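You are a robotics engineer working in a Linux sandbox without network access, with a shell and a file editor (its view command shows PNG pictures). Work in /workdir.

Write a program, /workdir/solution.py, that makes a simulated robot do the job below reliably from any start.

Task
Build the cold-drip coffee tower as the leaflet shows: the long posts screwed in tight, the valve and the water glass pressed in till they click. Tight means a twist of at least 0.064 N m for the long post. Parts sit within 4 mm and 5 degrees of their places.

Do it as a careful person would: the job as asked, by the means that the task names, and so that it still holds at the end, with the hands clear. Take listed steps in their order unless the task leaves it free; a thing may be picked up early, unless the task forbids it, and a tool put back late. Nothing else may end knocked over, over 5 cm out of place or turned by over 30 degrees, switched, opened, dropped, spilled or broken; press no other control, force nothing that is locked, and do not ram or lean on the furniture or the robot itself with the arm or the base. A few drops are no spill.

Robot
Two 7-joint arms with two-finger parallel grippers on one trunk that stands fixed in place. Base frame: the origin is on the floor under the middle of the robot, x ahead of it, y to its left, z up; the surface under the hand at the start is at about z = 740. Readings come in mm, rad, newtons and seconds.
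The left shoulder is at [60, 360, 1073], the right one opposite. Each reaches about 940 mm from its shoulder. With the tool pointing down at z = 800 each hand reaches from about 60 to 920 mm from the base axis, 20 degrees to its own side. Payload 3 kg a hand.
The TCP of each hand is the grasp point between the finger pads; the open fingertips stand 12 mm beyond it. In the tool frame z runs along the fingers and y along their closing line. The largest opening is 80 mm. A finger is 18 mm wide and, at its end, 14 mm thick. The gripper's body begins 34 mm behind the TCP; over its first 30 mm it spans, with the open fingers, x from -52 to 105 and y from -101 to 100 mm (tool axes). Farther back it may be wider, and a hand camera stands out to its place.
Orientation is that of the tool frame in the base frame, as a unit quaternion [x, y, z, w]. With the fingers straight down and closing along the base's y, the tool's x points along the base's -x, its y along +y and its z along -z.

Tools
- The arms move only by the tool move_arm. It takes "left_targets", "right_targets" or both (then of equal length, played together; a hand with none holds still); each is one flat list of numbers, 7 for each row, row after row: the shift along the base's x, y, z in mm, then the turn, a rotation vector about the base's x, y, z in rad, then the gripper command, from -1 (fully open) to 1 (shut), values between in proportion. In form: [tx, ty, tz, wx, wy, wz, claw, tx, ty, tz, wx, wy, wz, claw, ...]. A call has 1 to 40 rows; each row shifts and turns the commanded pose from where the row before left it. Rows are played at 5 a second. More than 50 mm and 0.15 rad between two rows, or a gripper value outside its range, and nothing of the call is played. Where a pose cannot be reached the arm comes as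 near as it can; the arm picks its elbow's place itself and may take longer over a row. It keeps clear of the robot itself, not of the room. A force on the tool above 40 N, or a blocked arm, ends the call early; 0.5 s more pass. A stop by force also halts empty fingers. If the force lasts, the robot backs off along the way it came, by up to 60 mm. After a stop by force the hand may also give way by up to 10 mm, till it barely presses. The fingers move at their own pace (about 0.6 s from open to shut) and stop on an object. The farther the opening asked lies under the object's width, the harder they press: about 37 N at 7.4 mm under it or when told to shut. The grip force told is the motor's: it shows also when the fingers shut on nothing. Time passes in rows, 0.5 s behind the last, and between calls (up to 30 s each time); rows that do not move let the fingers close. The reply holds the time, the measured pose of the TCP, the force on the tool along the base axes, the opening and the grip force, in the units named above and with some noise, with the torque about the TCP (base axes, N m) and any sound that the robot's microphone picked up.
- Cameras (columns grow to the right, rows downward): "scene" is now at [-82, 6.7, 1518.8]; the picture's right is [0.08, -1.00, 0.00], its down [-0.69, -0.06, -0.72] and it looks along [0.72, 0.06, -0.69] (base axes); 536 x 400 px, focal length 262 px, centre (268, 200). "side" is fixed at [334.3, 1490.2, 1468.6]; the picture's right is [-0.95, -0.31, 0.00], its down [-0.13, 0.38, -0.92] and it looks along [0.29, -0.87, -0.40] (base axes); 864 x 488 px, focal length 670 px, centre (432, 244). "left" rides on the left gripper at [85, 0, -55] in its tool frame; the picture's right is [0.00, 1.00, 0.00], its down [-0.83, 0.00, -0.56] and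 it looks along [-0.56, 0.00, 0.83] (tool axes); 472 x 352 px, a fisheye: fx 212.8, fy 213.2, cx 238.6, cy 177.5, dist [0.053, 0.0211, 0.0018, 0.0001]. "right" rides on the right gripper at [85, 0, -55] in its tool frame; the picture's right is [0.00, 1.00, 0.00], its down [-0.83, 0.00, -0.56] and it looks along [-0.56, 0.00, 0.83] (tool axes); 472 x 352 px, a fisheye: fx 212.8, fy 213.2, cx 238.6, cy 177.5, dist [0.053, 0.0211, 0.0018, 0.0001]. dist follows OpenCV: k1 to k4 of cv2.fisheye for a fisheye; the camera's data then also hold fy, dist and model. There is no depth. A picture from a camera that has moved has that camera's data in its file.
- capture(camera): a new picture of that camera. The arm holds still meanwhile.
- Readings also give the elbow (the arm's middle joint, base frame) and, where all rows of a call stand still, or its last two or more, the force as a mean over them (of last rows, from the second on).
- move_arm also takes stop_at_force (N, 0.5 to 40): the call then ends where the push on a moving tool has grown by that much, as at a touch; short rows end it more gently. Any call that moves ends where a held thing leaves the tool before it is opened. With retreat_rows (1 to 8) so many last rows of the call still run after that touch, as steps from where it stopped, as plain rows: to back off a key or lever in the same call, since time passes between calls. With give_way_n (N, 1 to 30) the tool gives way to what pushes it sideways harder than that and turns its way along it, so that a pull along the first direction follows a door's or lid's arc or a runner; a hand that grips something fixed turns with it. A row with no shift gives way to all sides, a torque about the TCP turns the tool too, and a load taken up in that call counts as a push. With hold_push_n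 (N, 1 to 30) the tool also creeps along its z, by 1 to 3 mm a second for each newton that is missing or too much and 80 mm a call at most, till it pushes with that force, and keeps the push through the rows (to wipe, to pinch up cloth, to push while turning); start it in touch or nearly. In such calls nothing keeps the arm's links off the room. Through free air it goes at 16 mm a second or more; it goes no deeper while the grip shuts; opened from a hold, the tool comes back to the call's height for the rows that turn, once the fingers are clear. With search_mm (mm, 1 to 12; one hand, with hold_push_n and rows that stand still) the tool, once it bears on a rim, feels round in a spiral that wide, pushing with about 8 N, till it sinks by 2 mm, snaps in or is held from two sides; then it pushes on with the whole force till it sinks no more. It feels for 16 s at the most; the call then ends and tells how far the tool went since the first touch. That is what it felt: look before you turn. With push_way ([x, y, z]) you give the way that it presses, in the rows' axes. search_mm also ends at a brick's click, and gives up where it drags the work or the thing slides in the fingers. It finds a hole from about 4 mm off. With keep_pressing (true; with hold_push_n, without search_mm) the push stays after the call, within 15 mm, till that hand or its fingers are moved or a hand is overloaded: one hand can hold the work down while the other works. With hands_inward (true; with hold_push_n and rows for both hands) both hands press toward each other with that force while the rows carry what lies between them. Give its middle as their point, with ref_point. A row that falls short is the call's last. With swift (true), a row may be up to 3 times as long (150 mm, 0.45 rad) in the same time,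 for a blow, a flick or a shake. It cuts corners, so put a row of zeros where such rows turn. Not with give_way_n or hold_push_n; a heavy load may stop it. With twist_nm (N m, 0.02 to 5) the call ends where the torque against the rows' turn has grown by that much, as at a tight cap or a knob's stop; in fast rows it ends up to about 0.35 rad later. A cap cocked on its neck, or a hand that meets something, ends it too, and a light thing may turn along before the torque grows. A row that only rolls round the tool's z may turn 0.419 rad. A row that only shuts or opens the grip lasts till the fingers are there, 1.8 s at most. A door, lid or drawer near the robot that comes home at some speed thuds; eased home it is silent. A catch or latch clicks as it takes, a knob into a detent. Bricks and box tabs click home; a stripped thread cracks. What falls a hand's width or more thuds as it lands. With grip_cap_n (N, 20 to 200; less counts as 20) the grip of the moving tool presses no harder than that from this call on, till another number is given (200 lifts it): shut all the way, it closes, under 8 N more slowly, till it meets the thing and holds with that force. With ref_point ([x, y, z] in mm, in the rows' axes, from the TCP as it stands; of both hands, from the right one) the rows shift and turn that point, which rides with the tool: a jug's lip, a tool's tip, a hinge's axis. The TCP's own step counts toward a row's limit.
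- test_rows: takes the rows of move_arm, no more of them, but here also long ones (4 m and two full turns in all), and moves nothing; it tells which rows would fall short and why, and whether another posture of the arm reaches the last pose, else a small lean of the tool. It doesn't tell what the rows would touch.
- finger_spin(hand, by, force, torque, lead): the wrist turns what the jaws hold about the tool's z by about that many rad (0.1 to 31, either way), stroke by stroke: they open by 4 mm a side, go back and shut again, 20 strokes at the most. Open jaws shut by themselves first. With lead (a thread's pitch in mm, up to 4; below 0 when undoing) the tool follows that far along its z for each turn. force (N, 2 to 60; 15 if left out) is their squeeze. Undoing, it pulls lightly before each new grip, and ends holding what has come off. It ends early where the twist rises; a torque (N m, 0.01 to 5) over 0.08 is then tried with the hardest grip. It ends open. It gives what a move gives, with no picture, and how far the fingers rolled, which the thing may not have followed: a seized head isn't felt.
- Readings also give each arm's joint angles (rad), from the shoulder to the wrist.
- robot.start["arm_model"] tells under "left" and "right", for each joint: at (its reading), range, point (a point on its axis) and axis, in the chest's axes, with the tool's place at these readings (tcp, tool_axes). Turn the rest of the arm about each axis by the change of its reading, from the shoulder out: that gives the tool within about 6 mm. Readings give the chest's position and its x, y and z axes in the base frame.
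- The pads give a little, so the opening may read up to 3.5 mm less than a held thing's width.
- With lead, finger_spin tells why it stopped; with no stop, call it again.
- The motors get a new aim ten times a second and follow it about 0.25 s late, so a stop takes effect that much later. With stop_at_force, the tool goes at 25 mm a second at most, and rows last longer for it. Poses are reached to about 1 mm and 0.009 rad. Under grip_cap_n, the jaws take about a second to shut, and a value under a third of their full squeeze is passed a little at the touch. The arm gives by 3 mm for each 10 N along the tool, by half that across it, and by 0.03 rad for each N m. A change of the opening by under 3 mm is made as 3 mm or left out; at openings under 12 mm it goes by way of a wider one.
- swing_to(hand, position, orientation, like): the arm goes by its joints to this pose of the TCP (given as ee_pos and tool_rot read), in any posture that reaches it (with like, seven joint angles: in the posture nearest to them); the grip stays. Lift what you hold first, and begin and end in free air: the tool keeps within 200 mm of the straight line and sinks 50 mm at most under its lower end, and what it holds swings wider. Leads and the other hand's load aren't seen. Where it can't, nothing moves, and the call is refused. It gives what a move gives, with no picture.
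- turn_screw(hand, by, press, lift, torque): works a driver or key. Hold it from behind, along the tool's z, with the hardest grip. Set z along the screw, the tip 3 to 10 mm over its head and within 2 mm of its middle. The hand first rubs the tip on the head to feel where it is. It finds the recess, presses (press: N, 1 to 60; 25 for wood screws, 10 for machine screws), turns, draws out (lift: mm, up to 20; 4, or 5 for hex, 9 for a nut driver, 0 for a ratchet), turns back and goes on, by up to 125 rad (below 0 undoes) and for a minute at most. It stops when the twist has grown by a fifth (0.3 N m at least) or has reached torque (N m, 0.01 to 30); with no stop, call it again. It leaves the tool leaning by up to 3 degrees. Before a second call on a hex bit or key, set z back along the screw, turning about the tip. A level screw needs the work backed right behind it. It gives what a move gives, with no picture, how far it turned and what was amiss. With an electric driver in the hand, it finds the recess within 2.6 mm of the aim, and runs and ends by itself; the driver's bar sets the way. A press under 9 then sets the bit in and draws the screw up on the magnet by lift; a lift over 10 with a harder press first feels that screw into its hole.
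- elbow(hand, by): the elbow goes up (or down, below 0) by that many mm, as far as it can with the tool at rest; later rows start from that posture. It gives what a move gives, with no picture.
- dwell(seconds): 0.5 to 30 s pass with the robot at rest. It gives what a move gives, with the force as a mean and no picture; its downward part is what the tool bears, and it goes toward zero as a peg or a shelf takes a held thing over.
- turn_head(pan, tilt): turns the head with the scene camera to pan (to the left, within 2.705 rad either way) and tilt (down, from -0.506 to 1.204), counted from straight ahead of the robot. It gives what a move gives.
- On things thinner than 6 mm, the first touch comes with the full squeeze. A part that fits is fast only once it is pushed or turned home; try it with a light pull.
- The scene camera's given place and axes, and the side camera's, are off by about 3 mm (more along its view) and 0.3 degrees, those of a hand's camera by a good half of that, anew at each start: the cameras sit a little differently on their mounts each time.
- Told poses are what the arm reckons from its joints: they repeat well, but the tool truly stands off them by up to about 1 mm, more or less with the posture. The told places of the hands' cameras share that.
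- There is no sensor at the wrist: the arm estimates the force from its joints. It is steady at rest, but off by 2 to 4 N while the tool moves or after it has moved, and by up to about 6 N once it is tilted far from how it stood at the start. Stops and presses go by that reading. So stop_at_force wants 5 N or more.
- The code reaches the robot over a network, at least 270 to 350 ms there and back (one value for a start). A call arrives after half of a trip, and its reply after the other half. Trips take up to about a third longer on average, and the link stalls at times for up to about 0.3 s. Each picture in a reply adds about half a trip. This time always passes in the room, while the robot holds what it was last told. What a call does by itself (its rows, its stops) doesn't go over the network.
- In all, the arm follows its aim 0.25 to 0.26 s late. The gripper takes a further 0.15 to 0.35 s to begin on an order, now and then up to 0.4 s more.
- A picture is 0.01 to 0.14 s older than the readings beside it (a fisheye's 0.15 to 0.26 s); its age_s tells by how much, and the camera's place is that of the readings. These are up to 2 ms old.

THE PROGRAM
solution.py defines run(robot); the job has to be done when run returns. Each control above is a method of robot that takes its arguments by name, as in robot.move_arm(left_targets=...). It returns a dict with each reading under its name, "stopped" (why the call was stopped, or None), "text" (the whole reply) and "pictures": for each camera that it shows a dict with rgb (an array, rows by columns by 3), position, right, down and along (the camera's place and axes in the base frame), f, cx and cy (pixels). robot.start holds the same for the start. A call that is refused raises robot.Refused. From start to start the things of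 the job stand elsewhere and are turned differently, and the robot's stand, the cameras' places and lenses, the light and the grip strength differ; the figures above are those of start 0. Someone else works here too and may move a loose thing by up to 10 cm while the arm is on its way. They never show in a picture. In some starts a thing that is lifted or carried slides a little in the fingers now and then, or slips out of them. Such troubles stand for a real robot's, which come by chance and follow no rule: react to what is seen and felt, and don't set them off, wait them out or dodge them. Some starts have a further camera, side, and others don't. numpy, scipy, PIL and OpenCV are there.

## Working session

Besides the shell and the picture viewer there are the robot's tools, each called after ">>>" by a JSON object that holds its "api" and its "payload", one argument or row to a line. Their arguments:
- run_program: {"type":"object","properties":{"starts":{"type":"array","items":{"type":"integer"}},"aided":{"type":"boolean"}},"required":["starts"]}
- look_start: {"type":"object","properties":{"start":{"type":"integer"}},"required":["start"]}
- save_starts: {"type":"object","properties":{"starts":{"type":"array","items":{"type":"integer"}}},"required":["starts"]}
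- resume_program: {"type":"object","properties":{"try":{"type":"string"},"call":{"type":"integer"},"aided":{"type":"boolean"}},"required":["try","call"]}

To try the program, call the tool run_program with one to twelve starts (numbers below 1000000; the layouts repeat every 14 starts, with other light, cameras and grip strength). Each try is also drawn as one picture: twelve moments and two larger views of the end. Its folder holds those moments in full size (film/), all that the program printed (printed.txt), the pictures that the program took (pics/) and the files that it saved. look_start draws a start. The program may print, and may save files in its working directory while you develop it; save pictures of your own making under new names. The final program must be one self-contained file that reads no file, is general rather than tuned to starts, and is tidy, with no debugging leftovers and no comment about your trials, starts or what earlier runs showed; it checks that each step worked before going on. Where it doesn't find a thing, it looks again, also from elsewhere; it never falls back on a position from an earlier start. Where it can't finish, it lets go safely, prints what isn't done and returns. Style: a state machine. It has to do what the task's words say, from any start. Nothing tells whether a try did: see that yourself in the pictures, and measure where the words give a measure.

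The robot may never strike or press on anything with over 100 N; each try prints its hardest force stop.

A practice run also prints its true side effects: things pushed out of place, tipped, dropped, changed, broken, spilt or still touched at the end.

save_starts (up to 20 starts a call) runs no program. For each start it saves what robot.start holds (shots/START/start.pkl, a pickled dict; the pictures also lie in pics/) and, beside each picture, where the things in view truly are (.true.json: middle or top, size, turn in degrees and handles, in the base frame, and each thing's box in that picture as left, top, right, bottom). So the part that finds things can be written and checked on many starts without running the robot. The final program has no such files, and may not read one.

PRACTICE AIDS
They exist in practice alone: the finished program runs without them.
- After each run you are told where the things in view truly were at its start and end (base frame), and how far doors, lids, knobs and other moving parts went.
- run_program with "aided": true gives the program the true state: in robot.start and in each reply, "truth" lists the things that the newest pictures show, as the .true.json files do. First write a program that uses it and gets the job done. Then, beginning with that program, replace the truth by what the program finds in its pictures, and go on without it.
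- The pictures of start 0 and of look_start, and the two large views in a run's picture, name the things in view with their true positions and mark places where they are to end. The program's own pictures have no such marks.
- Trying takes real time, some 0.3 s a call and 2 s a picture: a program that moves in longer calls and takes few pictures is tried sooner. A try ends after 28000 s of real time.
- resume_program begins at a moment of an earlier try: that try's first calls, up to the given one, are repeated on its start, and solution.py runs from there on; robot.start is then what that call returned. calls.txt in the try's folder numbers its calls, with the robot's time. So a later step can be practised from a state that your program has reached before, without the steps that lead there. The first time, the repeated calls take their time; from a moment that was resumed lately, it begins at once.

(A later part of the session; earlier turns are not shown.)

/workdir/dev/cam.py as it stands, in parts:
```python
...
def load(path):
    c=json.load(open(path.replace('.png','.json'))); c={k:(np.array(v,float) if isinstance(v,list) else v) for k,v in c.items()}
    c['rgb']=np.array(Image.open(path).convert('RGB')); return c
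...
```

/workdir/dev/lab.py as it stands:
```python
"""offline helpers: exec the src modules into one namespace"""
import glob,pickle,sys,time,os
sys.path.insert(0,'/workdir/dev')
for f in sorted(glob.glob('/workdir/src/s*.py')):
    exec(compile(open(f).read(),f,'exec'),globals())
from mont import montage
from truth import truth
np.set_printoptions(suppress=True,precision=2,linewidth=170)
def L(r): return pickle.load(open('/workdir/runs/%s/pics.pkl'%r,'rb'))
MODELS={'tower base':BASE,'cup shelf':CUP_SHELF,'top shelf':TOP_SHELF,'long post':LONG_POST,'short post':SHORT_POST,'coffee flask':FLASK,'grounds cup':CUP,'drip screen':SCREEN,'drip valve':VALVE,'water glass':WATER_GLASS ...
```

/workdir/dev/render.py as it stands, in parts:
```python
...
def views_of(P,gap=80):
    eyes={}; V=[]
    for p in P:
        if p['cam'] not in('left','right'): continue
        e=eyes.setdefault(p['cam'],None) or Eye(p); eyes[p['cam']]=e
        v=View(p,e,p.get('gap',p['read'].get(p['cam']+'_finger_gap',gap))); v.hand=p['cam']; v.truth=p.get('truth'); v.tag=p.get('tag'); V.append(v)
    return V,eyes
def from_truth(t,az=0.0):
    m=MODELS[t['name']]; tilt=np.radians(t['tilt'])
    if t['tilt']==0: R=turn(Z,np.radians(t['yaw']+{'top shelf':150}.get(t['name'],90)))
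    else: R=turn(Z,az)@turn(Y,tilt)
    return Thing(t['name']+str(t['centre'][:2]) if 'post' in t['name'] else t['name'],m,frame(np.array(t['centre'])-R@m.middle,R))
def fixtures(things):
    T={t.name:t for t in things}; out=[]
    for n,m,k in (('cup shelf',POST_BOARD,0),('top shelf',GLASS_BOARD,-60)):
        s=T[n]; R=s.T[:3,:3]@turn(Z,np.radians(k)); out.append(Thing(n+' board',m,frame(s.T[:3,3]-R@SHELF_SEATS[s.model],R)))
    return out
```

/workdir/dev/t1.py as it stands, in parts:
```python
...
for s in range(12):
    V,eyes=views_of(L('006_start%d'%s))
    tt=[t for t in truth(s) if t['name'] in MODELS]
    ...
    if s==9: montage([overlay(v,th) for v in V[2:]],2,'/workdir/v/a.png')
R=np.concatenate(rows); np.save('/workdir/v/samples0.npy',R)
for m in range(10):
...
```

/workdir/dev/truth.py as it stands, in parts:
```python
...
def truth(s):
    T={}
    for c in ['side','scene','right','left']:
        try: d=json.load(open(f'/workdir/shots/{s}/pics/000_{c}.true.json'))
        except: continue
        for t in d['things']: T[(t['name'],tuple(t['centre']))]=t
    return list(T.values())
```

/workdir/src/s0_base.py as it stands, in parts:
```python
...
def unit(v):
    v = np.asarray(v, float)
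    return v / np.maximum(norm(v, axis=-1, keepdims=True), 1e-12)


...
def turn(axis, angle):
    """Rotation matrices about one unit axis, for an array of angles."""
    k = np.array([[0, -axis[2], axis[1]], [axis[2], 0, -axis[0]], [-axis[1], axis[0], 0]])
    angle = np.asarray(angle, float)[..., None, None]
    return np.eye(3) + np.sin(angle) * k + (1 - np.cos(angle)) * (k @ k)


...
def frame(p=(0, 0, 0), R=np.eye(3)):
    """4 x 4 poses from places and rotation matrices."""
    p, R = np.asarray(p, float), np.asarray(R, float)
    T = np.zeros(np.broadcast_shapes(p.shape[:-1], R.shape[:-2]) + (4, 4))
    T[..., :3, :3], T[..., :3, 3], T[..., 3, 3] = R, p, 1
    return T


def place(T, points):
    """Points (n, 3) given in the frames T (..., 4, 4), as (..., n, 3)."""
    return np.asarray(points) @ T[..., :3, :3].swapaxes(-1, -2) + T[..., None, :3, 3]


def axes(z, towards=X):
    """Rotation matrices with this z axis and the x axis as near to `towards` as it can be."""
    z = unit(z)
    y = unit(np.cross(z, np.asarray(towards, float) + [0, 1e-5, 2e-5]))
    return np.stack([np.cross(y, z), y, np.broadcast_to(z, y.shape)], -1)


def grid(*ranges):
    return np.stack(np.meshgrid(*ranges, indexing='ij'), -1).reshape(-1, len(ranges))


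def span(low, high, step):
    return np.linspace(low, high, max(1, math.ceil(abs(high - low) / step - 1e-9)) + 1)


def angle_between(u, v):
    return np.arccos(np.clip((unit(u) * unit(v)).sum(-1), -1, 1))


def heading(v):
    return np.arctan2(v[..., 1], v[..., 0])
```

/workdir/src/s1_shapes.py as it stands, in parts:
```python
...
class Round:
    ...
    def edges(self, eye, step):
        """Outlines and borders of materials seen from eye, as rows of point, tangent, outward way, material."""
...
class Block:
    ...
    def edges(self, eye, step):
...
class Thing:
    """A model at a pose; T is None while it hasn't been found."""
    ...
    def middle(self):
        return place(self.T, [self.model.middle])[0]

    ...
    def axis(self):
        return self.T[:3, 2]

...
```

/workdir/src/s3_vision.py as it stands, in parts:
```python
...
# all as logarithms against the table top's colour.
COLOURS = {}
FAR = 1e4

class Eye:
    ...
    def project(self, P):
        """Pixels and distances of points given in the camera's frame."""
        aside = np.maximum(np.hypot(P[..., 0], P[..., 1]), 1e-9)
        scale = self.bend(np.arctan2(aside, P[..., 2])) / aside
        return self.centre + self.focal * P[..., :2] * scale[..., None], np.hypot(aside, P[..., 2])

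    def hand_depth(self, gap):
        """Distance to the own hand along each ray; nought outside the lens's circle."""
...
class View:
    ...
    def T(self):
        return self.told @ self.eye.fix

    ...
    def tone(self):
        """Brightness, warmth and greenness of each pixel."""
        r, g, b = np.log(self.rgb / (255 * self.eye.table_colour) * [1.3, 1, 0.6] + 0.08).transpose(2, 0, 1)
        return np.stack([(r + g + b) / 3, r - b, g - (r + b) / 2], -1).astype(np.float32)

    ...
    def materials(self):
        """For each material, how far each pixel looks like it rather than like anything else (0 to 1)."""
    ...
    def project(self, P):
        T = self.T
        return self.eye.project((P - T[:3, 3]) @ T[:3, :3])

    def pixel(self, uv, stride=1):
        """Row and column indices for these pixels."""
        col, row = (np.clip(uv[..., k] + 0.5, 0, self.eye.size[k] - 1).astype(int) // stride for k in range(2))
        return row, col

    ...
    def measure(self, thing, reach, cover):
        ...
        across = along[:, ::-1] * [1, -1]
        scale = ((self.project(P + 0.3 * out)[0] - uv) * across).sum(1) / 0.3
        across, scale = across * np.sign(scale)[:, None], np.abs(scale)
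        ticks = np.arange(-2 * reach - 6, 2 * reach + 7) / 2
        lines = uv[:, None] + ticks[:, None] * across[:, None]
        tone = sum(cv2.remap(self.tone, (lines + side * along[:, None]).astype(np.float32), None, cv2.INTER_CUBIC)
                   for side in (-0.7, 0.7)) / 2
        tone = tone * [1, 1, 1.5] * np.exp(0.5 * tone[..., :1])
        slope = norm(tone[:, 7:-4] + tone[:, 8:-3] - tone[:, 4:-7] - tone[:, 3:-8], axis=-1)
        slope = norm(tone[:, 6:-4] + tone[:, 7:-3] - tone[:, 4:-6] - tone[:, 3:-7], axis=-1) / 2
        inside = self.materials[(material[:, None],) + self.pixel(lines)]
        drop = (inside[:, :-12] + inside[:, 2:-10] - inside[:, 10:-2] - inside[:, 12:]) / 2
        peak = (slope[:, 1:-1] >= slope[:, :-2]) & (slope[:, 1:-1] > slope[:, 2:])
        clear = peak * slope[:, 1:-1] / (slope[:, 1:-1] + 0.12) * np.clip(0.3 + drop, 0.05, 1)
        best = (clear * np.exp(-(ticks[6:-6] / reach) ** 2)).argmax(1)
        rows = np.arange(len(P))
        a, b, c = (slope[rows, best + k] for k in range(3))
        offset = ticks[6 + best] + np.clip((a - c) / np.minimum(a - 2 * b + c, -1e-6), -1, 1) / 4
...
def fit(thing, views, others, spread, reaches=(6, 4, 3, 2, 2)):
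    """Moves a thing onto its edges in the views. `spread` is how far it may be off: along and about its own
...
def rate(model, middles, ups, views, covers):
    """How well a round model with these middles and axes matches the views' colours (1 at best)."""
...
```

View /workdir/v/a.png

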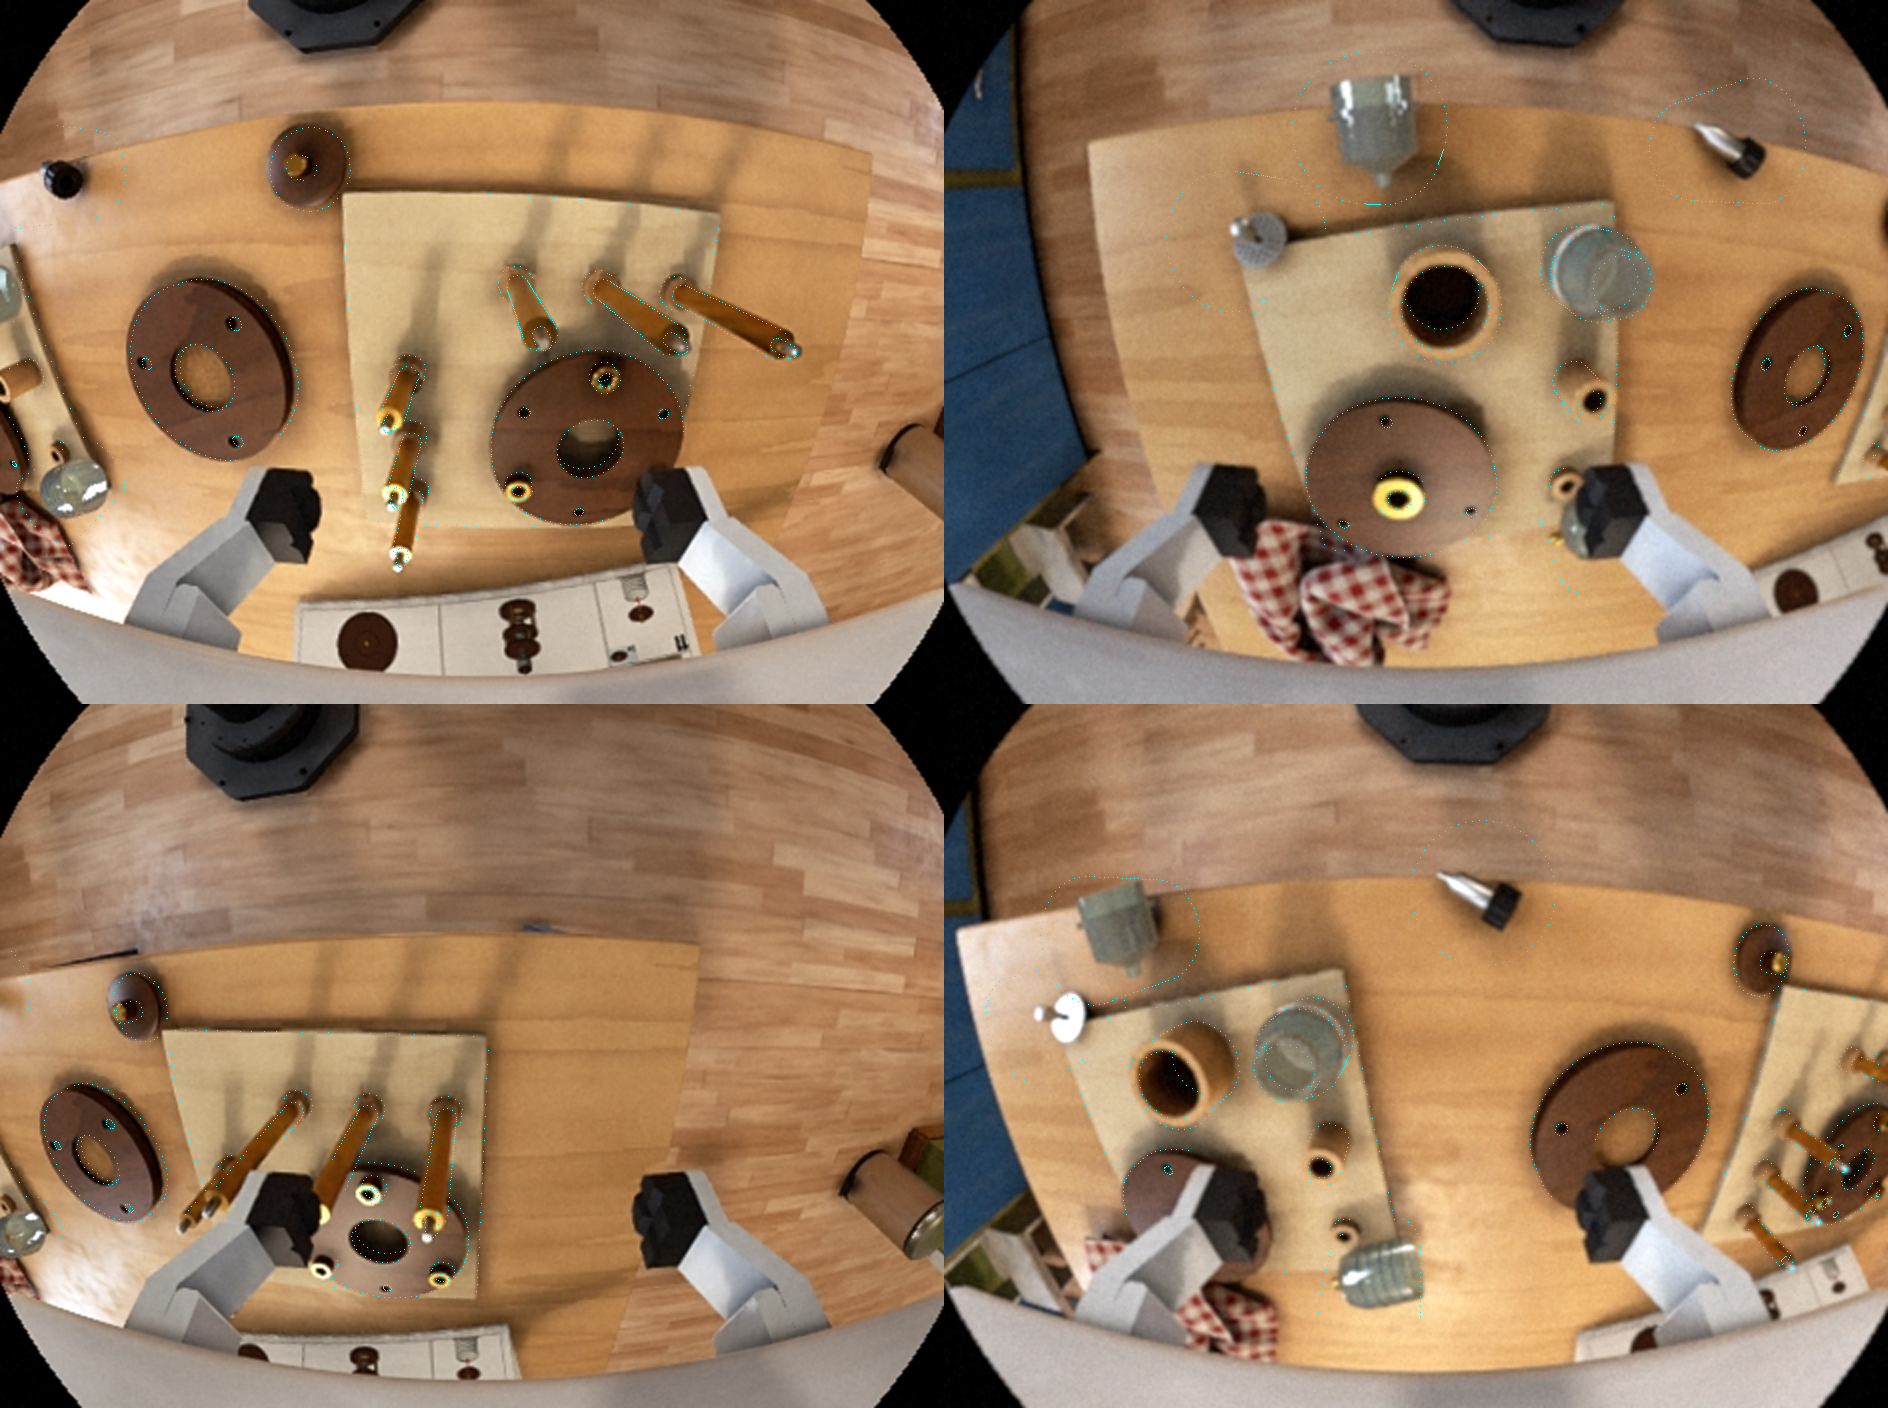

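```bash
cd /workdir && cat > dev/gmm.py <<'E'
import numpy as np,re
NAMES='WOOD BIRCH WALNUT BRASS GLASS STEEL WHITE BLACK FLOOR CLOTH'.split()
def em(x,k,floor=np.array([.16,.07,.018])):
    rng=np.random.default_rng(0); x=x[rng.choice(len(x),min(len(x),30000),replace=False)]
    best=None
    for rep in range(4):
        mu=x[rng.choice(len(x),k)].copy(); sd=np.tile(x.std(0)+floor,(k,1)); w=np.ones(k)/k
        for it in range(50):
            d=(((x[:,None]-mu)/sd)**2).sum(-1); p=w/sd.prod(1)*(1+d/8)**-5.5+1e-12
            r=p/p.sum(1,keepdims=True); u=r*11/(8+d)
            w=r.mean(0); mu=(u.T@x)/u.sum(0)[:,None]
            sd=np.sqrt((u[:,:,None]*(x[:,None]-mu)**2).sum(0)/r.sum(0)[:,None]+floor**2*.3); sd=np.maximum(sd,floor)
        ll=np.log(p.sum(1)).mean()
        if best is None or ll>best[0]: best=ll,np.c_[w,mu,sd][np.argsort(-w)]
    return best[1]
def write(mix):
    s='COLOURS = {\n'
    for m,n in enumerate(NAMES):
        items=['(%.2f, %.2f, %.2f, %.3f, %.2f, %.2f, %.3f)'%tuple(r) for r in mix[m]]
        head='    %s: ['%n; lines=[', '.join(items[i:i+2]) for i in range(0,len(items),2)]
        s+=head+(',\n'+' '*len(head)).join(lines)+'],\n'
    s+='}\n'
    f='/workdir/src/s3_vision.py'; t=open(f).read()
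    t=re.sub(r'COLOURS = \{.*?\}\n',lambda m:s,t,count=1,flags=re.S); open(f,'w').write(t); print(s)
if __name__=='__main__':
    R=np.load('/workdir/v/samples0.npy'); mix={}
    for m,k in {0:3,1:2,2:3,3:3,4:2,5:3,8:2}.items(): mix[m]=em(R[R[:,3]==m][:,:3],k)
    mix[6]=[[1,.2,.15,.04,.25,.12,.03]]; mix[7]=[[1,-1.7,.35,0,.3,.3,.06]]; mix[9]=[[1,-.7,1.0,-.3,.35,.3,.1]]
    write(mix)
E
python3 dev/gmm.py >/dev/null
python3 - <<'E'
import re
f='/workdir/src/s3_vision.py'; t=open(f).read()
t=t.replace("        slope = norm(tone[:, 7:-4] + tone[:, 8:-3] - tone[:, 4:-7] - tone[:, 3:-8], axis=-1)\n","")
t+='''def best_views(point, views, things, count):
    """The nearest views that have this point in sight, with their covers."""
    chosen = []
    for view in sorted(views, key=lambda view: norm(view.T[:3, 3] - point)):
        uv, distance = view.project(point + 25 * np.r_[np.eye(3), -np.eye(3)[:2]])
        if (view.eye.hand_depth(view.gap).reshape(view.eye.shape)[view.pixel(uv, 2)] > distance).mean() > 0.5:
            if ((uv > 0) & (uv < view.eye.size)).all(1).mean() > 0.5 and len(chosen) < count:
                chosen.append(view)
    return chosen, [view.cover(things) for view in chosen]


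def likely_spots(material, points, views, things, count, apart):
    """Those of the points that most views show in this material, where no known thing accounts for it."""
    total, sight = np.zeros(len(points)), np.zeros(len(points))
    for view in views:
        uv, distance = view.project(points)
        ahead = view.cover(things)[view.pixel(uv, 2)]
        weight = (ahead > distance - 10) * np.where(ahead < FAR, 0.4, 1) * (300 / np.maximum(distance, 200)) ** 2
        total += weight * cv2.blur(view.materials[material], (5, 5))[view.pixel(uv)]
        sight += weight
    score, spots = total / (sight + 0.4), []
    while len(spots) < count and score.max() > 0.2:
        spots.append(points[score.argmax()])
        score[norm((points - spots[-1]) * [1, 1, 0.5], axis=1) < apart] = 0
    return spots


def foot(model, ups):
    """How far a round model reaches below its middle when its axis points these ways."""
    r, z = model.pieces[0][0].a.T
    return (r * np.hypot(ups[:, :1], ups[:, 1:2]) - (z - model.middle[2]) * ups[:, 2:]).max(1)


def guess(model, spot, views, covers, flat=False):
    """Searches round a spot for the poses in which a round model matches the views. Gives a few unlike ones."""
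    rng = np.random.default_rng(0)
    ups = unit(rng.normal(size=(360, 3)))
    ups[:300 if flat else 40] = Z
    ups[-20:] = -Z
    middles = spot + rng.normal(size=ups.shape) * model.radius * [0.2, 0.2, 0.1]
    for noise in (5, 4, 3, 2, 1.2, 0):
        middles[:, 2] = np.maximum(middles[:, 2], TABLE_Z - 1 + foot(model, ups))
        score, kept = rate(model, middles, ups, views, covers), []
        while len(kept) < (8 if noise > 3 else 4) and score.max() > -9:
            kept.append(score.argmax())
            score[ups @ ups[kept[-1]] > 0.85] = -9
        if noise:
            again = np.repeat(kept, 30)
            shake = rng.normal(size=(2, len(again), 3)) * noise * (np.arange(len(again)) % 30 > 0)[:, None]
            middles, ups = middles[again] + shake[0], unit(ups[again] + shake[1] * 1.5 / model.radius)
    return [frame(middles[k] - ups[k] * model.middle[2], axes(ups[k])) for k in kept]


def turn_to_holes(thing, views, covers):
    """Turns a disc about its axis till its holes and sockets lie where the views show them."""
    if len(thing.model.pieces) == 1:
        return thing
    marks = np.array([at + [0, 0, solid.a[:, 1].max()] for solid, at in thing.model.pieces[1:]])
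    poses = thing.T @ frame(R=turn(Z, np.radians(np.arange(0, 120, 2))))
    score = np.zeros(len(poses))
    for view, cover in zip(views, covers):
        uv, distance = view.project(place(poses, marks))
        look = np.stack([-cv2.blur(view.tone[..., 0], (3, 3)), 2 * cv2.blur(view.materials[BRASS], (9, 9))])
        look = look[((np.arange(len(marks)) >= 3).astype(int),) + view.pixel(uv)]
        seen = cover[view.pixel(uv, 2)] > distance - 4
        if seen.any():
            score += ((look - np.median(look[seen])) * seen).sum(1)
    return thing.at(poses[score.argmax()])


LOOSE = (8, 8, 8, 0.2, 0.2, 0.1)


def quality(thing, found, views, covers):
    """How sure it is that the thing is there: by its colours and by its edges."""
    return (rate(thing.model, thing.middle[None], thing.axis[None], views, covers)[0] + found) / 2


def candidates(thing, spots, views, others, flat=False):
    """The best pose of the thing at each of these spots, with its quality."""
    results = []
    for spot in spots:
        near, covers = best_views(spot, views, others, 6)
        if not near:
            continue
        poses = guess(thing.model, spot, near, covers, flat)
        trials = [thing.at(T) for T in poses]
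        scores = rate(thing.model, np.array([t.middle for t in trials]), np.array([t.axis for t in trials]), near, covers)
        fitted = [fit(turn_to_holes(trial, near, covers), near, others, LOOSE)
                  for trial, score in zip(trials, scores) if score > max(scores.max() - 0.12, 0.15)]
        if fitted:
            results.append(max(((quality(t, found, near, covers), t) for t, found in fitted), key=lambda pair: pair[0]))
    return results


'''
open(f,'w').write(t)
E
cat > dev/t2.py <<'E'
from render import *
KEY={FLASK:GLASS,CUP:GLASS,WATER_GLASS:GLASS,SCREEN:STEEL,VALVE:BLACK,LID:WALNUT}
def setup(s,run=None):
    V,eyes=views_of(L(run or '006_start%d'%s))
    tt=[t for t in truth(s) if t['name'] in MODELS]
    th=[from_truth(t) for t in tt if MODELS[t['name']] not in KEY]; th+=fixtures(th)
    for h,e in eyes.items():
        c=[]
        for v in V:
            if v.hand!=h: continue
            G=grid(span(610,880,10),span(-150,300,10),[740]); uv,d=v.project(G); ok=v.cover(th)[v.pixel(uv,2)]>d
            c.append(v.rgb[v.pixel(uv[ok])])
        e.table_colour=np.median(np.concatenate(c),0)/255
    return V,th,[t for t in tt if MODELS[t['name']] in KEY]
if __name__=='__main__':
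  out={}
  for s in map(int,sys.argv[1:]):
    V,th,tt=setup(s); t0=time.time(); res=[]
    for t in tt:
        c=candidates(Thing(t['name'],MODELS[t['name']]),[np.array(t['centre'])],V,th)
        if not c: print(s,t['name'],'none'); continue
        q,x=c[0]; res.append(x)
        e=x.middle-t['centre']; dt=np.degrees(angle_between(x.axis,Z))-t['tilt']
        print(s,'%-13s q=%.2f'%(t['name'],q),np.round(e,1),'tilt %d %+.0f'%(t['tilt'],dt),'az %.0f'%np.degrees(heading(x.axis)),'<<<' if norm(e)>5 or abs(dt)>8 else '')
    print(time.time()-t0)
    pickle.dump({x.name:x.T for x in res},open('/workdir/v/poses%d.pkl'%s,'wb'))
E
cd dev; export OMP_NUM_THREADS=1 OPENBLAS_NUM_THREADS=1; (python3 t2.py 0 1 2 3 4 5 > ../v/o1 2>&1 & python3 t2.py 6 7 8 9 10 11 > ../v/o2 2>&1; wait); cat ../v/o1 ../v/o2 | sed 's/  */ /g'
```

```text
0 coffee flask q=0.52 [-1.6 2. 5.4] tilt 18 +1 az 89 <<<
0 grounds cup q=0.47 [-1.3 1.4 5.3] tilt 0 +1 az 154 <<<
0 drip screen q=0.47 [-1.1 -0.6 4.4] tilt 27 +5 az -88 
0 walnut lid q=0.66 [-1.1 -0.5 0. ] tilt 0 +0 az -1 
0 drip valve q=0.39 [-0.1 2.7 1.5] tilt 75 +3 az -92 
0 water glass q=0.50 [-3.4 2.6 2.7] tilt 43 -3 az -155 <<<
5.229738235473633
1 coffee flask q=0.47 [-0.3 0.3 2.3] tilt 0 +0 az -31 
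1 grounds cup q=0.61 [-1.7 -0. 2.2] tilt 0 +1 az -15 
1 drip screen q=0.42 [-1.4 -0.5 2.1] tilt 0 +2 az -69 
1 walnut lid q=0.59 [-0.7 -1.6 0.8] tilt 14 +0 az -94 
1 drip valve q=0.51 [0.1 0.3 0.1] tilt 75 +1 az -44 
1 water glass q=0.55 [ 2. -1.6 -0.1] tilt 90 -1 az 150 
1.6970572471618652
2 coffee flask q=0.51 [-0.7 1.2 1.1] tilt 17 +0 az 96 
2 grounds cup q=0.65 [-0.5 0.2 -0.3] tilt 80 +0 az 178 
2 drip screen q=0.51 [-1.2 1.6 -0.7] tilt 26 -4 az -89 
2 walnut lid q=0.55 [-0.4 -2.3 4.8] tilt 0 +2 az -146 <<<
2 drip valve q=0.40 [-2.1 0.4 6.5] tilt 75 +8 az -28 <<<
2 water glass q=0.43 [-2.8 -0. 2.4] tilt 43 +1 az 110 
1.805567741394043
3 coffee flask q=0.61 [1.4 1.1 0.4] tilt 16 +1 az 129 
3 grounds cup q=0.56 [ 0.3 -0.8 2.8] tilt 0 +1 az -22 
3 drip screen q=0.57 [ 0.3 -2.2 5.7] tilt 0 +1 az -120 <<<
3 walnut lid q=0.53 [ 0.1 0.9 -1.1] tilt 16 +1 az -98 
3 drip valve q=0.55 [ 1.6 1. -0.6] tilt 75 +3 az 7 
3 water glass q=0.53 [ 2.5 -1.8 2.7] tilt 90 +3 az -164 
1.9696850776672363
4 coffee flask q=0.57 [-1. -1.2 -2.6] tilt 0 +1 az 94 
4 grounds cup q=0.48 [-0.8 -1. -3.3] tilt 0 +1 az 62 
4 drip screen q=0.53 [-0.8 -0.6 -2. ] tilt 18 -3 az 176 
4 walnut lid q=0.54 [-0.3 0.8 -2.6] tilt 17 -0 az -120 
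4 drip valve q=0.56 [-1. -1.6 -3.4] tilt 75 +2 az 37 
4 water glass q=0.55 [-2. -2.2 -4.7] tilt 90 -0 az 94 <<<
1.9139058589935303
5 coffee flask q=0.55 [-0.2 -1.2 -1.1] tilt 0 +0 az 75 
5 grounds cup q=0.50 [ 0.2 -2. -0.8] tilt 0 +1 az 99 
5 drip screen q=0.44 [ 0.1 -1.5 -2.2] tilt 0 +1 az 106 
5 walnut lid q=0.57 [-2.5 -0.2 0.7] tilt 0 +2 az 90 
5 drip valve q=0.43 [-0.6 -1.2 -1.4] tilt 75 -0 az -68 
5 water glass q=0.50 [-16.3 14.2 22. ] tilt 43 +93 az -44 <<<
1.5435700416564941
6 coffee flask q=0.66 [-0.3 -1.6 -0. ] tilt 0 +1 az -99 
6 grounds cup q=0.49 [-0.6 -2.6 0.8] tilt 0 +1 az 81 
6 drip screen q=0.45 [-0. -2.1 0.5] tilt 0 +0 az 141 
6 walnut lid q=0.60 [-0.8 0.2 -0.7] tilt 14 -4 az -95 
6 drip valve q=0.53 [-0.4 -3.1 -0.4] tilt 87 +3 az 71 
6 water glass q=0.51 [ 0.4 -2.3 -0.6] tilt 90 +2 az -67 
4.869140863418579
7 coffee flask q=0.60 [-0.5 -0.2 -1.7] tilt 17 -1 az 174 
7 grounds cup q=0.64 [ 0.2 -0.7 -3. ] tilt 0 +1 az 30 
7 drip screen q=0.48 [-0. -0.6 -1.8] tilt 0 +1 az 92 
7 walnut lid q=0.53 [ 0.7 -2. -1.4] tilt 16 -3 az -91 
7 drip valve q=0.50 [ 3.1 0.2 -1.9] tilt 75 +6 az -102 
7 water glass q=0.63 [-0.2 -1.8 -1.3] tilt 90 +0 az 62 
1.5709595680236816
8 coffee flask q=0.44 [-0.7 -0.9 -5. ] tilt 0 +0 az 17 <<<
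8 grounds cup q=0.45 [-0.2 -0.8 -5.2] tilt 0 +0 az -42 <<<
8 drip screen q=0.38 [-3.5 0.1 -2.6] tilt 0 +10 az 162 <<<
8 walnut lid q=0.52 [-0.4 -1. 1.2] tilt 0 +0 az 71 
8 drip valve q=0.47 [ 0.7 -3.2 -3.9] tilt 75 +3 az -160 <<<
8 water glass q=0.48 [ 2.5 -2.1 -8.9] tilt 90 +2 az -60 <<<
1.7722194194793701
9 coffee flask q=0.47 [-2.1 -0.7 4.8] tilt 0 +0 az -57 <<<
9 grounds cup q=0.61 [-1.5 0.5 2.4] tilt 80 +1 az -174 
9 drip screen q=0.42 [ 4.9 -0.1 1.3] tilt 24 -20 az -70 <<<
9 walnut lid q=0.67 [-2.4 -0.3 5.2] tilt 0 +2 az 74 <<<
9 drip valve q=0.57 [-2. -1.7 4.5] tilt 75 +5 az 64 <<<
9 water glass q=0.47 [-2.3 -1.9 3.3] tilt 90 +3 az 109 
1.5859267711639404
10 coffee flask q=0.47 [-1.5 -0.3 0.5] tilt 0 +0 az -153 
10 grounds cup q=0.63 [-1.5 -0.3 -0. ] tilt 80 +0 az -176 
10 drip screen q=0.54 [-1.7 -0.4 0.1] tilt 16 -1 az 172 
10 walnut lid q=0.64 [-0.8 1.8 1.7] tilt 0 +3 az 37 
10 drip valve q=0.36 [-1.9 -2.5 -1.5] tilt 75 +1 az 157 
10 water glass q=0.65 [-1. -0.3 -0.5] tilt 90 -1 az -11 
1.8600022792816162
11 coffee flask q=0.63 [ 0.8 -2.4 2.9] tilt 8 +0 az 97 
11 grounds cup q=0.46 [ 1.2 -3.6 2.3] tilt 0 +1 az 107 
11 drip screen q=0.49 [ 0.4 -3. 2.3] tilt 0 +1 az 105 
11 walnut lid q=0.62 [ 1.3 -2.3 1.5] tilt 14 -0 az -92 
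11 drip valve q=0.51 [ 1.2 -2.8 1.3] tilt 75 -0 az 48 
11 water glass q=0.63 [ 1.7 -3. 1.5] tilt 92 +2 az 46 
1.7387218475341797
```

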